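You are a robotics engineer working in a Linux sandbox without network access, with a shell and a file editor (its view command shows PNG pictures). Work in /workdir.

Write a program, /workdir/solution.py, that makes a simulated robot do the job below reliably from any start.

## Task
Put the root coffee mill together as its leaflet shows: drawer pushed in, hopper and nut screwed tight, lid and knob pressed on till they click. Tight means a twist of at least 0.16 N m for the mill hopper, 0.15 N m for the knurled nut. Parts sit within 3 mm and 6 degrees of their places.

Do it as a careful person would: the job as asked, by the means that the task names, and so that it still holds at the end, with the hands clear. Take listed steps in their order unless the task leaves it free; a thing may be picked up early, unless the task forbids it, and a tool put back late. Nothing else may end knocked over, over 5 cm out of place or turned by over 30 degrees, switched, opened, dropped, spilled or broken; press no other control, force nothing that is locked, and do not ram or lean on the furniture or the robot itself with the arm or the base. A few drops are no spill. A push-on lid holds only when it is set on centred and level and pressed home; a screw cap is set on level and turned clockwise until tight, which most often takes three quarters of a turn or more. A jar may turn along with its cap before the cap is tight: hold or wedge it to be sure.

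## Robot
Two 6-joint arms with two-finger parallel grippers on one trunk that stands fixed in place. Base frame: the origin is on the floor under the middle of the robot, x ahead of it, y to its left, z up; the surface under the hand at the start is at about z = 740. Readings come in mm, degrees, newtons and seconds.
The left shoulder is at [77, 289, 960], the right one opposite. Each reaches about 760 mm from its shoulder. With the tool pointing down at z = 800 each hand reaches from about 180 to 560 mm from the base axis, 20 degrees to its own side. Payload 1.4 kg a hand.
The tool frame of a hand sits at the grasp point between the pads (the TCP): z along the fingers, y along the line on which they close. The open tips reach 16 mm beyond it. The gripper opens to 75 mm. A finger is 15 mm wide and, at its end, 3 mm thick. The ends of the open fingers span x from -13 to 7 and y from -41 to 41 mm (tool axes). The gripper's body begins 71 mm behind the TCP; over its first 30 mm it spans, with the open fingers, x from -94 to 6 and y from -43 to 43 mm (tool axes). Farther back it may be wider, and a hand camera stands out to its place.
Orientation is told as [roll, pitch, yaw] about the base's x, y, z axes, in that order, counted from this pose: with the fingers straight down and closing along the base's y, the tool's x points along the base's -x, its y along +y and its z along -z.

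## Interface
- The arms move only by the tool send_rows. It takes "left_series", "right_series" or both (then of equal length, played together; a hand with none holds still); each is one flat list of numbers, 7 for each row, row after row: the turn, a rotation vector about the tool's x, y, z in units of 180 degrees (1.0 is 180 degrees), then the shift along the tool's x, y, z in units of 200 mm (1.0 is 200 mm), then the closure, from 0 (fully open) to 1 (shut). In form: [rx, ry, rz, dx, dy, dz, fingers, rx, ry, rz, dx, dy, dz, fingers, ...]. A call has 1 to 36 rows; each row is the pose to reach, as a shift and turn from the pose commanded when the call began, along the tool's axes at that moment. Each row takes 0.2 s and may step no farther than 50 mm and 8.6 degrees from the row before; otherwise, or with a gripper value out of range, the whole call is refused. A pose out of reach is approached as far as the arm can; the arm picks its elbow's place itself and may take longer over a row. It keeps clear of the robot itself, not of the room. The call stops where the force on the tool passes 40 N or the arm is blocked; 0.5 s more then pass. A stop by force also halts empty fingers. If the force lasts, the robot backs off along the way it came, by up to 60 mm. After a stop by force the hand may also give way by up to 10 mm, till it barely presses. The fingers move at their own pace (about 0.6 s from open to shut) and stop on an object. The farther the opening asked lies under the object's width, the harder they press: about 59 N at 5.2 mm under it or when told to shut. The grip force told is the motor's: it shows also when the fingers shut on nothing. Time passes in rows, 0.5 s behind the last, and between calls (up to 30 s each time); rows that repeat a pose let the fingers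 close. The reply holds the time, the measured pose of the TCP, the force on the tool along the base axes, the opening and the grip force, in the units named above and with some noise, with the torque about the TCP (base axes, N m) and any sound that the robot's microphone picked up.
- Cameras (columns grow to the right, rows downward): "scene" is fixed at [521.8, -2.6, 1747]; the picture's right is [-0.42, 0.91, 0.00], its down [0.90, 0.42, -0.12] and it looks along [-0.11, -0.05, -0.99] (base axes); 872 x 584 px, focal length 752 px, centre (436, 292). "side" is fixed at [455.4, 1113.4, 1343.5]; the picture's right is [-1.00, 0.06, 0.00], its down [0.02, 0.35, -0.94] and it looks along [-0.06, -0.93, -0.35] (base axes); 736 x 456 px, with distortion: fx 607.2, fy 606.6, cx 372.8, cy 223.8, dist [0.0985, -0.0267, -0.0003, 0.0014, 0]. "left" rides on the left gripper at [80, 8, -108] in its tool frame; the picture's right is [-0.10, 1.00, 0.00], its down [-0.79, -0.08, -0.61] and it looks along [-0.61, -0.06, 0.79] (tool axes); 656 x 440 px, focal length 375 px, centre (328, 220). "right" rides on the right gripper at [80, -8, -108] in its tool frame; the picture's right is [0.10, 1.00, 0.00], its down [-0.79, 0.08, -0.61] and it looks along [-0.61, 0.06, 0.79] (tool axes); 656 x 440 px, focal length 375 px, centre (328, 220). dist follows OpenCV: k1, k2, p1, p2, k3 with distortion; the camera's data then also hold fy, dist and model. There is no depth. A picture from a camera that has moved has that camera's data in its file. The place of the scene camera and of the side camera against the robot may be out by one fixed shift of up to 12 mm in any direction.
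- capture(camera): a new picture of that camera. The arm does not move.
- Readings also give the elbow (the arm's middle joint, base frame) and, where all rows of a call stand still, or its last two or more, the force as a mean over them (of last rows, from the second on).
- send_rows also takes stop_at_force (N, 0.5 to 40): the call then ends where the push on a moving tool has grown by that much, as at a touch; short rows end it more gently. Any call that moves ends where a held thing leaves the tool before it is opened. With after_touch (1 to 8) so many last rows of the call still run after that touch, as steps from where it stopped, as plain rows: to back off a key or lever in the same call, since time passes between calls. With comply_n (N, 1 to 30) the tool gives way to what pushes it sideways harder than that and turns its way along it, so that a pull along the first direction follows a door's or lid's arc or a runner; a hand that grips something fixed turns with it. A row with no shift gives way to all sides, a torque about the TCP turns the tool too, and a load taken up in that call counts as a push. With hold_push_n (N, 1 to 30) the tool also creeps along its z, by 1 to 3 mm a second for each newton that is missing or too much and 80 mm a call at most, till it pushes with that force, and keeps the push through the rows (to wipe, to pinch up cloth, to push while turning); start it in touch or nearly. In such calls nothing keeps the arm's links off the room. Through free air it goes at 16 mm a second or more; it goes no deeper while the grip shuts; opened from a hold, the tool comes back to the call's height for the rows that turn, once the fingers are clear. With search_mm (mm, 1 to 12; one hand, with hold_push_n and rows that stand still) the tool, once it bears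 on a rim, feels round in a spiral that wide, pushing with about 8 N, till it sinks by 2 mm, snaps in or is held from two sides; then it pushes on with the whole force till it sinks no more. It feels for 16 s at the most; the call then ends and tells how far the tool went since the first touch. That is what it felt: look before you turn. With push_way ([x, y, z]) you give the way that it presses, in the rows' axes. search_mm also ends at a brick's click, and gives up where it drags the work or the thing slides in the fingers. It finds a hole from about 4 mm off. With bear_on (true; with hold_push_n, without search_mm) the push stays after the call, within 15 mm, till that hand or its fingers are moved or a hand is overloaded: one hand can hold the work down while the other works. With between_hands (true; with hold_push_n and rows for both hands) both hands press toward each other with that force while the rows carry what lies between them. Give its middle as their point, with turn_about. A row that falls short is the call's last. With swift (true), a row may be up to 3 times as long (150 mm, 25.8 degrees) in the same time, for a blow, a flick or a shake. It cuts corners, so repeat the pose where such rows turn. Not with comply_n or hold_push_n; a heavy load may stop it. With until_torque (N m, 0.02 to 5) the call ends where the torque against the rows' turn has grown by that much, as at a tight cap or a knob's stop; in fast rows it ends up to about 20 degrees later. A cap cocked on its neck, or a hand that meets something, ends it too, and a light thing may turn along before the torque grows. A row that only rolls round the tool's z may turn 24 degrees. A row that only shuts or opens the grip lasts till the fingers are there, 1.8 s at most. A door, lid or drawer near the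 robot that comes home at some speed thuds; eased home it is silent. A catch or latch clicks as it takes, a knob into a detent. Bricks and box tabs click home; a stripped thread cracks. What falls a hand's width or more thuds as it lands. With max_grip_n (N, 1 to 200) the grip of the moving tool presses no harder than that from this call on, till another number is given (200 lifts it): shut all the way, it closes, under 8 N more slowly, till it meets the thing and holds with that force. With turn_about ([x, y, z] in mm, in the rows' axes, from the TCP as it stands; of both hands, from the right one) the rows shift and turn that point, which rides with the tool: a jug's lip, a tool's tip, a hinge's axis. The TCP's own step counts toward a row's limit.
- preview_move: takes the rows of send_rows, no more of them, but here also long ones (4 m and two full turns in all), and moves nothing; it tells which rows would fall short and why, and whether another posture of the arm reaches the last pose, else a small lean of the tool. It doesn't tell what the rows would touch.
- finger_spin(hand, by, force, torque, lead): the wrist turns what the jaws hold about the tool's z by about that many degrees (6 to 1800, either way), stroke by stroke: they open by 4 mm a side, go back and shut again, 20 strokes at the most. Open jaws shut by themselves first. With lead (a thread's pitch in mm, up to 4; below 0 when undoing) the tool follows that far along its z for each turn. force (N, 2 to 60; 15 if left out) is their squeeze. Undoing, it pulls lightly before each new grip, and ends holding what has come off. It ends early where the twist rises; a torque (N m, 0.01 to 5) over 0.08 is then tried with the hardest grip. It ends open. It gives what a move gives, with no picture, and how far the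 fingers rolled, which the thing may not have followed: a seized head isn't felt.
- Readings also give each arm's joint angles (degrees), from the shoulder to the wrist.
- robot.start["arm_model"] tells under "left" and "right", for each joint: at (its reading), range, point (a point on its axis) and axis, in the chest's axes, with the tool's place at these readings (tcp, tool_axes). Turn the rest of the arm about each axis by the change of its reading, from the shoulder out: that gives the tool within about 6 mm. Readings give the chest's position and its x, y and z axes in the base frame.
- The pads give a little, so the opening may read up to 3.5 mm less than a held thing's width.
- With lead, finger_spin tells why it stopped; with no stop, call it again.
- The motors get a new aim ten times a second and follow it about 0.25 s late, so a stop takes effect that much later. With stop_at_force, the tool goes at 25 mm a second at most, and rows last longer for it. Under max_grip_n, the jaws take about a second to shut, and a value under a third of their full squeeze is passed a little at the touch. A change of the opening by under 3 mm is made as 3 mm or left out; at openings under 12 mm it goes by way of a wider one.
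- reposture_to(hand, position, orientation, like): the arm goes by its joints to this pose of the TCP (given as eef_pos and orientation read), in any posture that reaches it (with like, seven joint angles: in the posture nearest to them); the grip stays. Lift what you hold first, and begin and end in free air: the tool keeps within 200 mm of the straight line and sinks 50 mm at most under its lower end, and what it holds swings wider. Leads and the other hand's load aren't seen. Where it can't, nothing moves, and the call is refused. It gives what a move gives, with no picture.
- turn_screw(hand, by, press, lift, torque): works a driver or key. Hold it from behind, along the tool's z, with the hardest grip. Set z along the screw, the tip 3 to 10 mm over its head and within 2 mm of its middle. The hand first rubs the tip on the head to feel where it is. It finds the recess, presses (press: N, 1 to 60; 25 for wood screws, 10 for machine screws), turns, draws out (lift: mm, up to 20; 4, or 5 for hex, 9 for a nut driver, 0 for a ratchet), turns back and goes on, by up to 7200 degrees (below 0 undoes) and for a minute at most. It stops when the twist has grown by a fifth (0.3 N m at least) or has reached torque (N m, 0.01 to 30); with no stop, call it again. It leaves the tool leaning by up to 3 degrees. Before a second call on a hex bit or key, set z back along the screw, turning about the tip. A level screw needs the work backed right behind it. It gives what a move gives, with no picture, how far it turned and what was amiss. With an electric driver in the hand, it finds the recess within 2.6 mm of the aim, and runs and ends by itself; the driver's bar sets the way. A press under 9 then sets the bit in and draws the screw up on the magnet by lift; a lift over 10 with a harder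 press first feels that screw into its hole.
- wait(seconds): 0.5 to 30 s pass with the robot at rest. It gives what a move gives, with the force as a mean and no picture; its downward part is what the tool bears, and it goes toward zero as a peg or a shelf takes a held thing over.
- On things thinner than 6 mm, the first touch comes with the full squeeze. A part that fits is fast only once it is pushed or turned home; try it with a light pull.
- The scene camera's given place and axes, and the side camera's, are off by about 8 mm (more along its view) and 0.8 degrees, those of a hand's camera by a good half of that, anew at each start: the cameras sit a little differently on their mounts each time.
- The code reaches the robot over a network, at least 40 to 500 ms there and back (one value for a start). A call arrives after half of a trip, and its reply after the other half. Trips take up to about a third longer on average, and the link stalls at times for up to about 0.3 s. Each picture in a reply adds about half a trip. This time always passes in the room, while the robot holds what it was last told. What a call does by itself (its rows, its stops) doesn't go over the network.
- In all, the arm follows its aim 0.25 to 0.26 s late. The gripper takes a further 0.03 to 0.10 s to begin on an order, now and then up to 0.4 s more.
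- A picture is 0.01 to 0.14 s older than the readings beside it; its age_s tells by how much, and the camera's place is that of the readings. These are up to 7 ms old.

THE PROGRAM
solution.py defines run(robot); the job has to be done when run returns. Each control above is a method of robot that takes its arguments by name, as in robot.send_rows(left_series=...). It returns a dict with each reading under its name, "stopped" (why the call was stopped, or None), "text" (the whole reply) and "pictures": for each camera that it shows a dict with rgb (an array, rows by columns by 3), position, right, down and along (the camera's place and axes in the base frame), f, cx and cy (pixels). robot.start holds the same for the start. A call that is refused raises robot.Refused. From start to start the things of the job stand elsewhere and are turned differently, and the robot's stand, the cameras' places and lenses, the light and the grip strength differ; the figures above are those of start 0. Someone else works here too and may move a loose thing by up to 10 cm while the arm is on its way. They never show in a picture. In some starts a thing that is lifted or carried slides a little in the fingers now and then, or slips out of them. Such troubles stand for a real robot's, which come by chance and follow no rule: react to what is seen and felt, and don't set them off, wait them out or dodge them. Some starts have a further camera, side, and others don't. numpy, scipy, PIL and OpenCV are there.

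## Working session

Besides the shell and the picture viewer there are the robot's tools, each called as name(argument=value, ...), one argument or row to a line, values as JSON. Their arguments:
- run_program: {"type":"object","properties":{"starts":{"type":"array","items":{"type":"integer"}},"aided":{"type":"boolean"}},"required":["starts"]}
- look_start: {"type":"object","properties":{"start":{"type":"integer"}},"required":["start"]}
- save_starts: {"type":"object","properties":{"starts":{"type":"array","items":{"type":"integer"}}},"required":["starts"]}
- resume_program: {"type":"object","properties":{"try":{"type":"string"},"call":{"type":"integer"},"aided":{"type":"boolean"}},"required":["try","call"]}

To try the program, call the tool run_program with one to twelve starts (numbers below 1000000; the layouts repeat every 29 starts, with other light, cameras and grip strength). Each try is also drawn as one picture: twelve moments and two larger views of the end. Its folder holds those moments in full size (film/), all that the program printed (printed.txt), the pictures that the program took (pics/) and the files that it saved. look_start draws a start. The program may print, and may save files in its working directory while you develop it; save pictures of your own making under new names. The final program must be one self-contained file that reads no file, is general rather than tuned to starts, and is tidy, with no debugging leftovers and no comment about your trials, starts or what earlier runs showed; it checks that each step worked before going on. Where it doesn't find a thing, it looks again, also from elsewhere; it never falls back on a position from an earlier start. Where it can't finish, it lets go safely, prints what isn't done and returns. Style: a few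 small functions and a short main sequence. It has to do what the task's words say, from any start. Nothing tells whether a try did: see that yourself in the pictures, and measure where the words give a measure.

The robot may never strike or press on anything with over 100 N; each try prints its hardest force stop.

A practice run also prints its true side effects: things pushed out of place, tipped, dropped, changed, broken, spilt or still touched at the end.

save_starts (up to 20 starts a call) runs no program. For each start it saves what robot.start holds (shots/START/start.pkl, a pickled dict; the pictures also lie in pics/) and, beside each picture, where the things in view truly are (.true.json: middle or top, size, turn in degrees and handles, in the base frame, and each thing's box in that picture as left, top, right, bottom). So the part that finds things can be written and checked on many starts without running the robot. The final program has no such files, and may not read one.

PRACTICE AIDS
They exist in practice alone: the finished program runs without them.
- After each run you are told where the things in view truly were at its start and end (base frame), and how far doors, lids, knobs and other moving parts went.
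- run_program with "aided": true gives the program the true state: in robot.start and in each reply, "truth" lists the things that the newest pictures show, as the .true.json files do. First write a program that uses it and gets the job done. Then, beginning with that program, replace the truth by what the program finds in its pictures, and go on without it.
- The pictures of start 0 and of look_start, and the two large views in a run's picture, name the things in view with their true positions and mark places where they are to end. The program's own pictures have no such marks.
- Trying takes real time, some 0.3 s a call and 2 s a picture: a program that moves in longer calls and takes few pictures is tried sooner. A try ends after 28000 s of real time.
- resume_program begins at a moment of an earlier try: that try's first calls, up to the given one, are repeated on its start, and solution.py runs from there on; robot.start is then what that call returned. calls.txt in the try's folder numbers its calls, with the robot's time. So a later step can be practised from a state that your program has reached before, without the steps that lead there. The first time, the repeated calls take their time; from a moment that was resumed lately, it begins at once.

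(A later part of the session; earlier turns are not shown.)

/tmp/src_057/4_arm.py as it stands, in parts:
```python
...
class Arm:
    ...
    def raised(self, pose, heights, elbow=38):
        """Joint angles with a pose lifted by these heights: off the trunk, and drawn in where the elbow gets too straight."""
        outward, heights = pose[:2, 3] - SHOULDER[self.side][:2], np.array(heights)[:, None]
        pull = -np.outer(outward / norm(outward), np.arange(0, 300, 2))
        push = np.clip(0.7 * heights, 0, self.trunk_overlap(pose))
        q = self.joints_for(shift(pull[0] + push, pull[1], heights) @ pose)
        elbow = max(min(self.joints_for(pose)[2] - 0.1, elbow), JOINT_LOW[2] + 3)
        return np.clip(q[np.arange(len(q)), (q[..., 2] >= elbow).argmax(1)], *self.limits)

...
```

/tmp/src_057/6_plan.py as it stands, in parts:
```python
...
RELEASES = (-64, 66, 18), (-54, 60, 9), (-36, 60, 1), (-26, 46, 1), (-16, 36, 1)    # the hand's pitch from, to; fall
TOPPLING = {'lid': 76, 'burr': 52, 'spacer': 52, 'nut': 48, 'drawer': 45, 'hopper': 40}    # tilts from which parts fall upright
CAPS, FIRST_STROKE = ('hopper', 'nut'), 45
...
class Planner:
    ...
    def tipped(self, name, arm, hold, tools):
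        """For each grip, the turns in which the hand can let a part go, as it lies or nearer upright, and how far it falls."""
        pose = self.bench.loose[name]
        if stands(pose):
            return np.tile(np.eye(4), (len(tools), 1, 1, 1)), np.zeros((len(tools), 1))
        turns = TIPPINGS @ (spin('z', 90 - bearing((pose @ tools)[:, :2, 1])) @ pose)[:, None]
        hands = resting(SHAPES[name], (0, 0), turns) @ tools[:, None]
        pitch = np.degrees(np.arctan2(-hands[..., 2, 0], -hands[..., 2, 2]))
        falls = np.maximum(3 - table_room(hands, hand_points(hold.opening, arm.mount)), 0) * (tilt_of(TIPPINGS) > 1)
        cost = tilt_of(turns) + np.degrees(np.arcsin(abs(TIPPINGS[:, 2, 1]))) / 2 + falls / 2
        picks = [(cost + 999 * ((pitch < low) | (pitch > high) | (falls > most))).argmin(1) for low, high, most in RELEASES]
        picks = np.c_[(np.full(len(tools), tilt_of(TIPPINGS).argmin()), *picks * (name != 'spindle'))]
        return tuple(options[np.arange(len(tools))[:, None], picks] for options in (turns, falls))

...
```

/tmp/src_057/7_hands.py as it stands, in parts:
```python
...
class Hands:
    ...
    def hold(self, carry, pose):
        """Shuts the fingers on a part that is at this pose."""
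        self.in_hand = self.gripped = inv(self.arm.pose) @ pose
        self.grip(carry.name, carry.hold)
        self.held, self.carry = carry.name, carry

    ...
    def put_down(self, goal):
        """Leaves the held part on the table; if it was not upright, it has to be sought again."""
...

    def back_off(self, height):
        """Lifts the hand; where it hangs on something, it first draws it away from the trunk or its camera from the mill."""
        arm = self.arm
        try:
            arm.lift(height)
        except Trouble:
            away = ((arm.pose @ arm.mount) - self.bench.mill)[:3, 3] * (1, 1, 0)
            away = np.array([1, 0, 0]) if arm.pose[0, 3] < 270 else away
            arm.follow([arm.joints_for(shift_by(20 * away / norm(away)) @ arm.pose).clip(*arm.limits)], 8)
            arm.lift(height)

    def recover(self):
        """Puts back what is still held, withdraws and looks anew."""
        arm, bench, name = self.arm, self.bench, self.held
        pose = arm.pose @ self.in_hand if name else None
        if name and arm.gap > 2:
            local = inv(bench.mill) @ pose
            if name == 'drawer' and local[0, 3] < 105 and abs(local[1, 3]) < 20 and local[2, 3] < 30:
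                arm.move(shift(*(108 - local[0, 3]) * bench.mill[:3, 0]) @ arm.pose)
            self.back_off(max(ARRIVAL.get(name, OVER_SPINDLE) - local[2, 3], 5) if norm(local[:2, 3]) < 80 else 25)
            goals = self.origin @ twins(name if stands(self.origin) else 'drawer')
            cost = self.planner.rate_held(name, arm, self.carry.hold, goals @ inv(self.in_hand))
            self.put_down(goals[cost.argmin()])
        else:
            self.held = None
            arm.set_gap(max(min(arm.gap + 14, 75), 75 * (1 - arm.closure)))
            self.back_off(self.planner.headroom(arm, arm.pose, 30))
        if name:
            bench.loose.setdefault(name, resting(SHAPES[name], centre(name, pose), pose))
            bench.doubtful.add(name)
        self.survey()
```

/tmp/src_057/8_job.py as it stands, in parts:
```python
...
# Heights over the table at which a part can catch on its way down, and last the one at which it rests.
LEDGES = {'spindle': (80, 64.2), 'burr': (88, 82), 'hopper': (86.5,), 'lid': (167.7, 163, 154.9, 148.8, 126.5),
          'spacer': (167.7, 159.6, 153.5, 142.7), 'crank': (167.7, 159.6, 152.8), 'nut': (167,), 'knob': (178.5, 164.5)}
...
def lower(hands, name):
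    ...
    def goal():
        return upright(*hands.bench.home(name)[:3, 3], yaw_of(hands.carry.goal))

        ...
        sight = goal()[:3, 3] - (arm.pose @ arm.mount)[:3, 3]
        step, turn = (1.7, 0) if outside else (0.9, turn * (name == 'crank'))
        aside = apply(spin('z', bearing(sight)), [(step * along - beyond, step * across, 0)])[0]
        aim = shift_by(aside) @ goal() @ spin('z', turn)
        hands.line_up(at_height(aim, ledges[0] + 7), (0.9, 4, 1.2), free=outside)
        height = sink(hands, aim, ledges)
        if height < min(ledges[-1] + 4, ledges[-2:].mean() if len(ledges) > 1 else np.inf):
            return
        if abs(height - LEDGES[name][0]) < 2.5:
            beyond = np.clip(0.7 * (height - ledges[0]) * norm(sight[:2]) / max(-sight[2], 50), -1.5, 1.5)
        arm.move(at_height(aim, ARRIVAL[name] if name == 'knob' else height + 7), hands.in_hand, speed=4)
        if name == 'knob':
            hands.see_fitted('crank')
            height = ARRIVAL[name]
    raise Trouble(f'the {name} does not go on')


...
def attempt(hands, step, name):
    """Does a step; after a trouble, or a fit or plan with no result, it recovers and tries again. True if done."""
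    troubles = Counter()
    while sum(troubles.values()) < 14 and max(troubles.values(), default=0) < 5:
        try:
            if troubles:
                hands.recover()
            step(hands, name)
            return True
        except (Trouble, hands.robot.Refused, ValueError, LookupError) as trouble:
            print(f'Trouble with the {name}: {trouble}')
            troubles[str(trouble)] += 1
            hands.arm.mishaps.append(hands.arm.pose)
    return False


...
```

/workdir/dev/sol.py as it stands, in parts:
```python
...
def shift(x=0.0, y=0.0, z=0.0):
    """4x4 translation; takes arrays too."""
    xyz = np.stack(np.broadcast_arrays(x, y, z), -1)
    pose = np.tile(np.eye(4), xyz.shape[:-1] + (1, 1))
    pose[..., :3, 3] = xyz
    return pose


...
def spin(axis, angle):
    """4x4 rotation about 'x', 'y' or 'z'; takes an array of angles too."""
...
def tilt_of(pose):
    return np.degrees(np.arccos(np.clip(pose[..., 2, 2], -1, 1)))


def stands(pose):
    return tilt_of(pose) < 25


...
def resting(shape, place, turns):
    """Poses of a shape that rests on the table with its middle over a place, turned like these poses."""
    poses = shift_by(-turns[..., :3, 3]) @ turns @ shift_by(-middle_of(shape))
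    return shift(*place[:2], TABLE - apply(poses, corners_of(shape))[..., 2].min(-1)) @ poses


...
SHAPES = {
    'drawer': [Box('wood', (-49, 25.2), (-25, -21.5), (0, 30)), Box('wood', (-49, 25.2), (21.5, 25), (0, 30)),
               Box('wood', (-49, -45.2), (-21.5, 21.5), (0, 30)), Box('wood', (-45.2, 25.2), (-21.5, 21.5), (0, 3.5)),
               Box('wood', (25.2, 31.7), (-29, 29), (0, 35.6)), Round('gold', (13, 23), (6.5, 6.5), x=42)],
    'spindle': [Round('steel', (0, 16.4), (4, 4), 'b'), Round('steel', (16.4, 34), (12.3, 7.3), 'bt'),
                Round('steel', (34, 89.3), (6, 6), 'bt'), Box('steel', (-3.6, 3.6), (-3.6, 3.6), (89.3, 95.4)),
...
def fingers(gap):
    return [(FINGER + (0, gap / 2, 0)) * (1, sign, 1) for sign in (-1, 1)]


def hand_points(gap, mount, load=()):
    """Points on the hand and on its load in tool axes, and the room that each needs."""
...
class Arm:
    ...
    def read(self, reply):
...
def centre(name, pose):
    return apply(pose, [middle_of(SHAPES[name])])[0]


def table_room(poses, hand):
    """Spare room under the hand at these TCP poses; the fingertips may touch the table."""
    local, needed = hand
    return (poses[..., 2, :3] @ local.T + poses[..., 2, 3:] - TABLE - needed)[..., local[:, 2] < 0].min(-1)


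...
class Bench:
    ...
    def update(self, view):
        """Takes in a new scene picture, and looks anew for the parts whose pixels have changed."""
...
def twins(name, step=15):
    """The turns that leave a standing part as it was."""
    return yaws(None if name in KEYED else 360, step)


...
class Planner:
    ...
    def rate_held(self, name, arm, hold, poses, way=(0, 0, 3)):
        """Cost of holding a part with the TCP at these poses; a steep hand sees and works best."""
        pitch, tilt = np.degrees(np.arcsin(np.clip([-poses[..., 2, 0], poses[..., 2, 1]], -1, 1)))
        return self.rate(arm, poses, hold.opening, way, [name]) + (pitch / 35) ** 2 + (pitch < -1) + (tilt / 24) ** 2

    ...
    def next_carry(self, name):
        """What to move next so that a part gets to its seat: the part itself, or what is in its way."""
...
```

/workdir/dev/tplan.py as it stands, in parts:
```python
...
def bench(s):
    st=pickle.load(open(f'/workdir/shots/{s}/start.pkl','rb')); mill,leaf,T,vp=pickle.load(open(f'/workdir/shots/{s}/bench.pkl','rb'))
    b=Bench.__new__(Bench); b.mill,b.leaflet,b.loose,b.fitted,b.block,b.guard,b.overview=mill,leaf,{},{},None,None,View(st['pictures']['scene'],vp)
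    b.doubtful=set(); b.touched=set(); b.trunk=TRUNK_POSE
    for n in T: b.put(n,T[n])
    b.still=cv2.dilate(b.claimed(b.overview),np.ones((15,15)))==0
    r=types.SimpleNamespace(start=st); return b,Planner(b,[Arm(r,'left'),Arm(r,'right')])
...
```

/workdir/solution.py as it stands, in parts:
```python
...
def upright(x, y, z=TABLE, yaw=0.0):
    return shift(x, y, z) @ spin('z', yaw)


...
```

```bash
cd /workdir; cat > /tmp/ed.py <<'E'
import sys; sys.path.insert(0,'/tmp'); from e import sub
sub('src/7_hands.py','''            goals = self.origin @ twins(name if stands(self.origin) else 'drawer')
            cost = self.planner.rate_held(name, arm, self.carry.hold, goals @ inv(self.in_hand))
            self.put_down(goals[cost.argmin()])
''','''            self.put_back()
''')
sub('src/7_hands.py','''    def back_off(self, height):
''','''    def put_back(self):
        """Returns the held part to where it was: upright if the hand has room for that, else as it sits in the fingers."""
        name, origin = self.held, self.origin
        goals = origin @ twins(name if stands(origin) else 'drawer')
        if name != 'spindle':
            tipped = resting(SHAPES[name], centre(name, origin), goals @ self.carry.tool @ self.in_hand)
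            goals = np.vstack([tipped, goals])
        cost = self.planner.rate_held(name, self.arm, self.carry.hold, goals @ inv(self.in_hand))
        self.put_down(goals[np.argmin(cost + tilt_of(goals) / 4)])

    def back_off(self, height):
''')
sub('src/8_job.py',"'lid': (167.7, 163, 154.9,","'lid': (163, 154.9,")
sub('src/8_job.py',"if abs(height - LEDGES[name][0]) < 2.5:","if abs(height - LEDGES[name][0]) < 3.5:")
sub('src/8_job.py',"sum(troubles.values()) < 14 and max(troubles.values(), default=0) < 5","sum(troubles.values()) < 20 and max(troubles.values(), default=0) < 7")
E
python3 /tmp/ed.py; dev/build.sh dev/log.py; cat > /tmp/a.py <<'E'
import sys; sys.path.insert(0,'/workdir/dev'); import ck, numpy as np
np.set_printoptions(precision=1,suppress=True,linewidth=200)
G,h=ck.get('057_start283','4'); globals().update({k:G[k] for k in 'inv spin shift tilt_of table_room hand_points'.split()})
for name in ('lid','nut','crank','knob'):
  c=h.planner.next_carry(name); name=c.name; h.arm=c.arm; h.carry=c; h.held=name; h.origin=h.bench.loose.pop(name)
  def pd(goal):
    T=goal@inv(h.in_hand); print('   tilt %.0f'%tilt_of(goal),'at',goal[:3,3]-h.origin[:3,3],'pitch %.0f'%np.degrees(np.arcsin(-T[2,0])),'table room %.1f'%table_room(T,hand_points(c.hold.opening,c.arm.mount)))
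  h.put_down=pd
  for tip,drop in ((0,0),(5,0),(-10,0),(10,0),(22,0),(-22,0),(35,3),(-35,3)):
    h.in_hand=shift(z=10)@spin('y',tip)@shift(z=-10)@inv(c.tool)@shift(z=-drop); print(name,tip,end=''); h.put_back()
E
OMP_NUM_THREADS=1 python3 /tmp/a.py
```

```text
lid 0   tilt 0 at [0. 0. 0.] pitch 45 table room 22.2
lid 5   tilt 0 at [0. 0. 0.] pitch 50 table room 14.9
lid -10   tilt 0 at [0. 0. 0.] pitch 35 table room 24.4
lid 10   tilt 0 at [0. 0. 0.] pitch 55 table room 1.4
lid 22   tilt 22 at [-3.2 -0.9  9.6] pitch 45 table room 29.9
lid -22   tilt 0 at [0. 0. 0.] pitch 23 table room 26.7
lid 35   tilt 35 at [-4.9 -1.3 14.7] pitch 45 table room 35.1
lid -35   tilt 0 at [0. 0. 0.] pitch 10 table room 31.8
nut 0   tilt 0 at [0. 0. 0.] pitch 45 table room 15.2
nut 5   tilt 0 at [0. 0. 0.] pitch 50 table room 7.5
nut -10   tilt 10 at [ 1.4 -0.4  2.2] pitch 45 table room 17.5
nut 10   tilt 10 at [-1.4  0.4  2.2] pitch 45 table room 16.9
nut 22   tilt 22 at [-3.1  0.8  4.6] pitch 45 table room 18.4
nut -22   tilt 22 at [ 3.1 -0.8  4.6] pitch 45 table room 19.6
nut 35   tilt 35 at [-4.7  1.3  7.1] pitch 45 table room 21.8
nut -35   tilt 35 at [ 4.7 -1.3  7.1] pitch 45 table room 23.5
crank 0   tilt 0 at [0. 0. 0.] pitch 45 table room 12.7
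crank 5   tilt 0 at [0. 0. 0.] pitch 50 table room 5.4
crank -10   tilt 0 at [0. 0. 0.] pitch 35 table room 14.9
crank 10   tilt 10 at [-1.7  0.  12. ] pitch 45 table room 24.3
crank 22   tilt 22 at [-2.4  0.  26.9] pitch 45 table room 38.4
crank -22   tilt 0 at [0. 0. 0.] pitch 23 table room 17.2
crank 35   tilt 35 at [-1.5  0.  41.7] pitch 45 table room 54.3
crank -35   tilt 0 at [0. 0. 0.] pitch 10 table room 22.3
knob 0   tilt 0 at [0. 0. 0.] pitch 38 table room 24.3
knob 5   tilt 0 at [0. 0. 0.] pitch 43 table room 23.2
knob -10   tilt 0 at [0. 0. 0.] pitch 28 table room 26.3
knob 10   tilt 0 at [0. 0. 0.] pitch 48 table room 22.1
knob 22   tilt 22 at [-5.5 -0.   3.3] pitch 38 table room 26.1
knob -22   tilt 0 at [0. 0. 0.] pitch 16 table room 28.4
knob 35   tilt 35 at [-8.4 -0.   5.1] pitch 38 table room 28.2
knob -35   tilt 0 at [0. 0. 0.] pitch 3 table room 33.1
```

```bash
cd /workdir; cat src/3_vision.py; cat src/[1-9]*.py > /tmp/all.py; awk 'length>125 {print FILENAME": "FNR": "length}' src/*.py; python3 - <<'E'
import ast,re
s=open('/tmp/all.py').read(); t=ast.parse(s)
names=set()
for n in ast.walk(t):
    if isinstance(n,(ast.FunctionDef,ast.ClassDef)): names.add(n.name)
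    if isinstance(n,ast.Name) and isinstance(n.ctx,ast.Store): names.add(n.id)
    if isinstance(n,ast.Attribute) and isinstance(n.ctx,ast.Store): names.add(n.attr)
    if isinstance(n,ast.arg): names.add(n.arg)
print([n for n in names if len(re.findall(r'\b'+n+r'\b',s))<2])
for f in ast.walk(t):
    if isinstance(f,ast.FunctionDef):
        st={n.id for n in ast.walk(f) if isinstance(n,ast.Name) and isinstance(n.ctx,ast.Store)}|{a.arg for a in f.args.args}
        ld={n.id for n in ast.walk(f) if isinstance(n,ast.Name) and isinstance(n.ctx,ast.Load)}
        u=st-ld-{'_','self'}
        if u: print(f.name,u)
print(max((f.end_lineno-f.lineno,f.name) for f in ast.walk(t) if isinstance(f,ast.FunctionDef)))
E
```

```text
# ---------------------------------------------------------------- pictures

# log red/blue, log green/blue and log brightness against the table's paint, and their spread
COLOURS = {'table': ((0, 0, -0.1), (0.07, 0.05, 0.4)), 'dark': ((0.1, 0.03, -1.2), (0.25, 0.15, 0.4)),
           'iron': ((0.24, 0.08, -0.4), (0.08, 0.05, 0.35)), 'steel': ((0.26, 0.1, 0.5), (0.13, 0.07, 0.35)),
           'wood': ((0.64, 0.29, -0.2), (0.16, 0.09, 0.5)), 'red': ((0.95, 0.1, -0.5), (0.3, 0.09, 0.6)),
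           'gold': ((1.15, 0.76, -0.1), (0.35, 0.22, 0.6))}


class View:
    """A picture with its camera's pose; blind marks the pixels that the hand itself covers."""

    def __init__(self, picture, pose=None):
        self.rgb = np.asarray(picture['rgb'], np.float32)
        self.focal, self.centre = picture['f'], np.array([picture['cx'], picture['cy']]) - 0.5
        self.pose = pose
        if pose is None:
            self.pose = shift(*picture['position'])
            self.pose[:3, :3] = np.array([picture['right'], picture['down'], picture['along']]).T
        self.blind = np.zeros(self.rgb.shape[:2], np.uint8)
        self._slopes, self._colours = {}, None

    def pixels(self, points):
        local = apply(inv(self.pose), points)
        return local[..., :2] / np.maximum(local[..., 2:], 10) * self.focal + self.centre

    def rays(self, pixels):
        rays = np.c_[(pixels - self.centre) / self.focal, np.ones(len(pixels))] @ self.pose[:3, :3].T
        return rays / norm(rays, axis=1, keepdims=True)

    def on_level(self, pixels, z):
        rays = self.rays(pixels)
        return self.pose[:3, 3] + rays * (z - self.pose[2, 3]) / rays[:, 2:]

    def sample(self, image, pixels, outside=0):
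        maps = pixels.astype(np.float32).reshape(len(pixels), -1, 2)
        return cv2.remap(image, maps, None, cv2.INTER_LINEAR, borderValue=outside)

    def sees(self, points):
        return self.sample(self.blind, self.pixels(points), outside=1)[:, 0] == 0

    def contrast(self, pixels, normals, blur=0.7):
        """Slope of the colours across an edge: all of it, and its excess over the slope along the edge."""
        if blur not in self._slopes:
            smooth = cv2.GaussianBlur(np.sqrt(self.rgb + 8), (0, 0), blur)
            self._slopes[blur] = [cv2.Scharr(smooth, -1, i, 1 - i) * blur / 22 for i in (1, 0)]
        gx, gy = (self.sample(slope, pixels) for slope in self._slopes[blur])
        nx, ny = normals.T.astype(np.float32)[:, :, None, None]
        across, along = norm(gx * nx + gy * ny, axis=2), norm(gx * ny - gy * nx, axis=2)
        return across, np.maximum(across - along, 0)

    def changes(self, before):
        """The pixels that differ from an earlier picture of the same fixed camera."""
        step = np.subtract(*(np.log(cv2.GaussianBlur(view.rgb, (0, 0), 1.2) + 15) for view in (self, before)))
        step = abs(step - np.median(step, (0, 1))).max(2)
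        return step > 0.08 + 3 * np.median(step)

    def colours(self):
        """For each colour, how likely each pixel shows it."""
        if self._colours is None:
            log = np.log(cv2.GaussianBlur(self.rgb, (0, 0), 0.8) + 6)
            tone = np.dstack([log[..., 0] - log[..., 2], log[..., 1] - log[..., 2], log.mean(2)])
            lit = tone[tone[..., 2] > np.percentile(tone[..., 2], 20)][::7]
            paint = np.percentile(lit, 6, axis=0)
            for _ in range(4):
                paint = np.median(lit[abs(lit[:, 0] - paint[0]) < 0.07], axis=0)
            odds = {name: np.exp(-0.5 * (((tone - paint - mean) / spread) ** 2).sum(2)).astype(np.float32)
                    for name, (mean, spread) in COLOURS.items()}
            total = sum(odds.values()) + 0.005
            self._colours = {name: odd / total for name, odd in odds.items()}
        return self._colours


class HandView(View):
    """A picture of a hand camera. What lies between the pads is hidden only by the fronts of the fingers."""

    def __init__(self, picture, mount, gap):
        super().__init__(picture, mount)
        self.mount, self.gap, self.fronts = mount, gap, self.blind.copy()
        for points in [*fingers(gap), RAIL]:
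            fill(self.blind, self.pixels(points), 1)
            fill(self.fronts, self.pixels(points[points[:, 0] > 0]), 1)
        self.blind, self.fronts = (cv2.dilate(mask, np.ones((size, size), np.uint8))
                                   for mask, size in ((self.blind, 7), (self.fronts, 5)))

    def sees(self, points):
        between = abs(apply(self.mount @ inv(self.pose), points)[:, 1]) < self.gap / 2
        return super().sees(points) | between & (self.sample(self.fronts, self.pixels(points), outside=1)[:, 0] == 0)


def fill(image, pixels, value):
    hull = cv2.convexHull(np.round(np.clip(pixels, -2000, 3000) * 16).astype(np.int32))
    cv2.fillConvexPoly(image, hull, value, shift=4)


def paint(view, shape, pose, image, corner=(0, 0)):
    """Draws a shape into an image as numbers of colours, counted from 1. A steel ring's wall mirrors any colour."""
    names = [None, *COLOURS, 'any']
    level = stands(pose) or len(shape) == 1 and tilt_of(pose) > 155
    for solid in shape:
        patches = [(solid.corners(), solid.colour)]
        if 'h' in getattr(solid, 'rims', '') and solid.colour != 'red' and level:
            face, hole = (circle(r, solid.z[int(stands(pose))])[:, :3] for r in (solid.radius[1], 0.85 * solid.hole))
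            patches = [(solid.corners(), solid.colour.replace('steel', 'any')), (face, solid.colour), (hole, 'dark')]
        for points, colour in patches:
            fill(image, view.pixels(apply(pose, points)) - corner, names.index(colour))


def silhouette(view, shape, pose):
    image = np.zeros_like(view.blind)
    paint(view, shape, pose, image)
    return image > 0


def likeness(view, shape, pose, slack, level=True):
    """How well a shape's colours match near this pose: (score, better pose), moved level or across the view."""
    scale = view.focal / norm(pose[:3, 3] - view.pose[:3, 3])
    pixels = view.pixels(apply(pose, corners_of(shape)))
    rim, slack = int(7 * scale) + 1, int(slack * scale) + 1
    low, high = np.floor(pixels.min(0)).astype(int) - rim, np.ceil(pixels.max(0)).astype(int) + rim
    if (high - low).max() > 700:
        return 0.0, pose
    drawn = np.zeros((high - low)[::-1], np.uint8)
    paint(view, shape, pose, drawn, low)
    around = cv2.distanceTransform((drawn == 0).astype(np.uint8), cv2.DIST_L2, 3)
    window = np.dstack(np.meshgrid(*(np.arange(a - slack, b + slack) for a, b in zip(low, high))))
    known = 1 - view.sample(view.blind, window, outside=1).astype(np.float32)
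    colours = view.colours()

    def share(image, region):
        image = known * view.sample(image, window) + 0.4 * (1 - known)
        return cv2.matchTemplate(image, region.astype(np.float32), cv2.TM_CCORR) / region.sum()

    regions = {name: drawn == 1 + i for i, name in enumerate(COLOURS) if (drawn == 1 + i).any()}
    weights = {name: np.sqrt(region.sum()) for name, region in regions.items()}
    images = {**colours, 'dark': colours['dark'] + 0.6 * (colours['table'] + colours['iron']),
              'iron': colours['iron'] + 0.5 * colours['dark']}
    inside = sum(weights[name] * share(images[name], region) for name, region in regions.items())
    outside = share(0.5 * (1 + colours['table'] - colours[shape[0].colour]), (around > 1) & (around < rim))
    _, score, _, best = cv2.minMaxLoc(inside / sum(weights.values()) * outside)
    middle = apply(pose, [middle_of(shape)])
    pixel, eye = view.pixels(middle) + best - slack, view.pose[:3, 3]
    place = view.on_level(pixel, middle[0, 2]) if level else eye + view.rays(pixel) * norm(middle - eye)
    return score, shift_by((place - middle)[0]) @ pose


def search(view, shape, near, radius, turns, claimed=0):
    """Scores and poses of a shape on the table by its colours, best first; turns are the ways in which it may lie."""
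    narrow, wide = sorted(np.ptp(apply(turns[0], corners_of(shape))[:, :2], axis=0))
    main = [solid for solid in shape if solid.colour == shape[0].colour]
    level = np.median(apply(resting(shape, near, turns), [middle_of(main)])[..., 2])
    steps = np.arange(-radius, radius + 1, 2.0)
    grid = np.dstack([*np.meshgrid(near[0] + steps, near[1] + steps), np.full((len(steps),) * 2, level)])
    colours, pixels = view.colours(), view.pixels(grid)
    wanted = view.sample(colours[shape[0].colour] * ((view.blind | claimed) == 0), pixels)
    table = view.sample(colours['table'], pixels)
    response = cv2.GaussianBlur(wanted, (0, 0), narrow / 7) * (cv2.GaussianBlur(table, (0, 0), wide / 3) + 2 / radius)
    peaks = (response == cv2.dilate(response, np.ones((11, 11)))) & (response > 0.02)

    def likeliest(place, options, slack):
        return max((likeness(view, shape, pose, slack) for pose in resting(shape, place, options)), key=first)

    places = grid[peaks][np.argsort(-response[peaks])[:14 + 200 // len(turns)]]
    found = sorted((likeliest(place, turns, wide / 3 + 4) for place in places), key=first, reverse=True)[:5]
    for yaws in [(-7, 0, 7), (-3, 0, 3)] if len(turns) > 1 else [(0,)] * 2:
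        found = [likeliest(apply(pose, [middle_of(shape)])[0], spin('z', yaws) @ pose, 6) for _, pose in found]
    return sorted(found, key=first, reverse=True)


@dataclass
class Fit:
    pose: np.ndarray
    certainty: np.ndarray    # information matrix of a small move in the thing's own axes
    support: float           # share of its visible edge points that the picture confirms
    count: int               # number of visible edge points


def merit(found):
    return (found.support - 0.3) * found.count


def edges_in_view(view, shape, pose, others):
    eye = view.pose[:3, 3]
    edges = shape if isinstance(shape, np.ndarray) else outline(shape, apply(inv(pose), [eye])[0])
    points = apply(pose, edges[:, :3])
    solids = [] if isinstance(shape, np.ndarray) else [(shape, pose)]
    return edges[view.sees(points) & ~hidden(points, eye, solids + list(others))]


def project_edges(view, edges, pose):
    """Pixels and normals of edge points, and how the pixels follow a small move of the thing."""
    pixels = view.pixels(apply(pose, edges[:, :3]))
    along = view.pixels(apply(pose, edges[:, :3] + 0.1 * edges[:, 3:])) - pixels
    normals = along[:, ::-1] * (1, -1) / (norm(along, axis=1, keepdims=True) + 1e-9)
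    moved = [view.pixels(apply(pose @ from_vector(0.01 * step), edges[:, :3])) for step in np.eye(6)]
    return pixels, normals, np.stack([(m - pixels) / 0.01 for m in moved], -1)


def nearest_edges(view, pixels, normals, width):
    """Distance to the likeliest edge along each normal, and its weight."""
    offsets = np.arange(-width - 1, width + 1.1, 0.5)
    slope, strength = view.contrast(pixels[:, None] + normals[:, None] * offsets[:, None], normals)
    peak = (slope[:, 1:-1] >= slope[:, :-2]) & (slope[:, 1:-1] > slope[:, 2:])
    strength = strength[:, 1:-1] * peak
    best = (strength / (strength + 0.25) * np.exp(-0.5 * (offsets[1:-1] / (0.6 * width)) ** 2)).argmax(1)
    rows = np.arange(len(best))
    left, top, right = (slope[rows, best + i] for i in range(3))
    distance = offsets[best + 1] + 0.25 * np.clip((right - left) / np.maximum(2 * top - left - right, 1e-6), -1, 1)
    strength = strength[rows, best] ** 2
    return distance, strength / (strength + 0.015) / (1 + (distance / max(0.6, width / 4)) ** 2) ** 1.5


def confirmed(view, shape, pose, others):
    """How much more of a shape's outline lies on edges of the picture than by chance."""
    edges = edges_in_view(view, shape, pose, others)
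    if len(edges) < 12:
        return 0.0
    pixels, normals, _ = project_edges(view, edges, pose)
    return (nearest_edges(view, pixels, normals, 4)[1] - 0.15).sum()


def rough_fit(view, edges, pose, doubt):
    """Random search within the doubt for the move that lays most edge points on edges."""
    random = np.random.default_rng(0)
    pixels, normals, follow = project_edges(view, edges[::len(edges) // 160 + 1], pose)
    mean, cover = np.zeros(6), doubt
    for blur in (3, 3, 1.5, 1.5, 1.5, 0.7):
        moves = np.vstack([mean, random.multivariate_normal(mean, cover, 1200)])
        strength = view.contrast(pixels[:, None] + np.einsum('nik,mk->nmi', follow, moves), normals, blur)[1]
        score = (strength / (strength + 0.2)).mean(0) - 0.003 * (moves @ inv(doubt) * moves).sum(1)
        best = moves[np.argsort(-score)[:30]]
        mean, cover = best[:5].mean(0), np.cov(best.T) + 0.1 * cover
    return pose @ from_vector(best[0])


def spread(*sigmas):
    return np.diag(np.square(sigmas, dtype=float))


def fit(view, shape, guess, doubt, others=()):
    """Lays a shape's edges on the picture; doubt is the covariance of the guess in its own axes."""
    best = Fit(guess, np.zeros((6, 6)), 0.0, 0)
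    prior = inv(doubt)
    edges = edges_in_view(view, shape, guess, others)
    for pose in (guess, rough_fit(view, edges, guess, doubt)) if len(edges) > 12 else ():
        for step, width in enumerate((5, 4, 4, 3, 3, 2, 2, 2, 2)):
            if step % 3 == 0:
                edges = edges_in_view(view, shape, pose, others)
            if len(edges) <= 12:
                break
            pixels, normals, follow = project_edges(view, edges, pose)
            distance, weight = nearest_edges(view, pixels, normals, width)
            rows = np.einsum('ni,nik->nk', normals, follow)
            certainty = rows.T @ (rows * weight[:, None])
            pull = rows.T @ (weight * distance) + prior @ to_vector(inv(pose) @ guess)
            pose = pose @ from_vector(np.linalg.solve(certainty + prior, pull))
        else:
            best = max(best, Fit(pose, certainty, weight.mean(), len(edges)), key=lambda f: f.support)
    return best
src/4_arm.py: 149: 126
src/6_plan.py: 11: 128
src/6_plan.py: 235: 127
['run']
press {'name'}
aim_crank {'name'}
edges {'eye'}
(30, 'lower')
```

```bash
cd /workdir; cat > /tmp/ed.py <<'E'
import sys; sys.path.insert(0,'/tmp'); from e import sub
sub('src/4_arm.py','"""Joint angles with a pose lifted by these heights: off the trunk, and drawn in where the elbow gets too straight."""','"""Joint angles with a pose lifted by these heights: off the trunk, and drawn in to keep the elbow bent."""')
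sub('src/6_plan.py',"TOPPLING = {'lid': 76, 'burr': 52, 'spacer': 52, 'nut': 48, 'drawer': 45, 'hopper': 40}    # tilts from which parts fall upright","# Tilts up to which parts fall upright.\nTOPPLING = {'lid': 76, 'burr': 52, 'spacer': 52, 'nut': 48, 'drawer': 45, 'hopper': 40}")
sub('src/6_plan.py','"""For each grip, the turns in which the hand can let a part go, as it lies or nearer upright, and how far it falls."""','"""For each grip, the turns in which a part can be let go, as it lies or nearer upright, and how far it falls."""')
E
python3 /tmp/ed.py; dev/build.sh dev/log.py; python3 -c "import ast;ast.parse(open('solution.py').read())"; cp -r src /tmp/src_058; df -h /workdir | tail -1
```

```text
/dev/vda        252G   26G   56G  32% /
```

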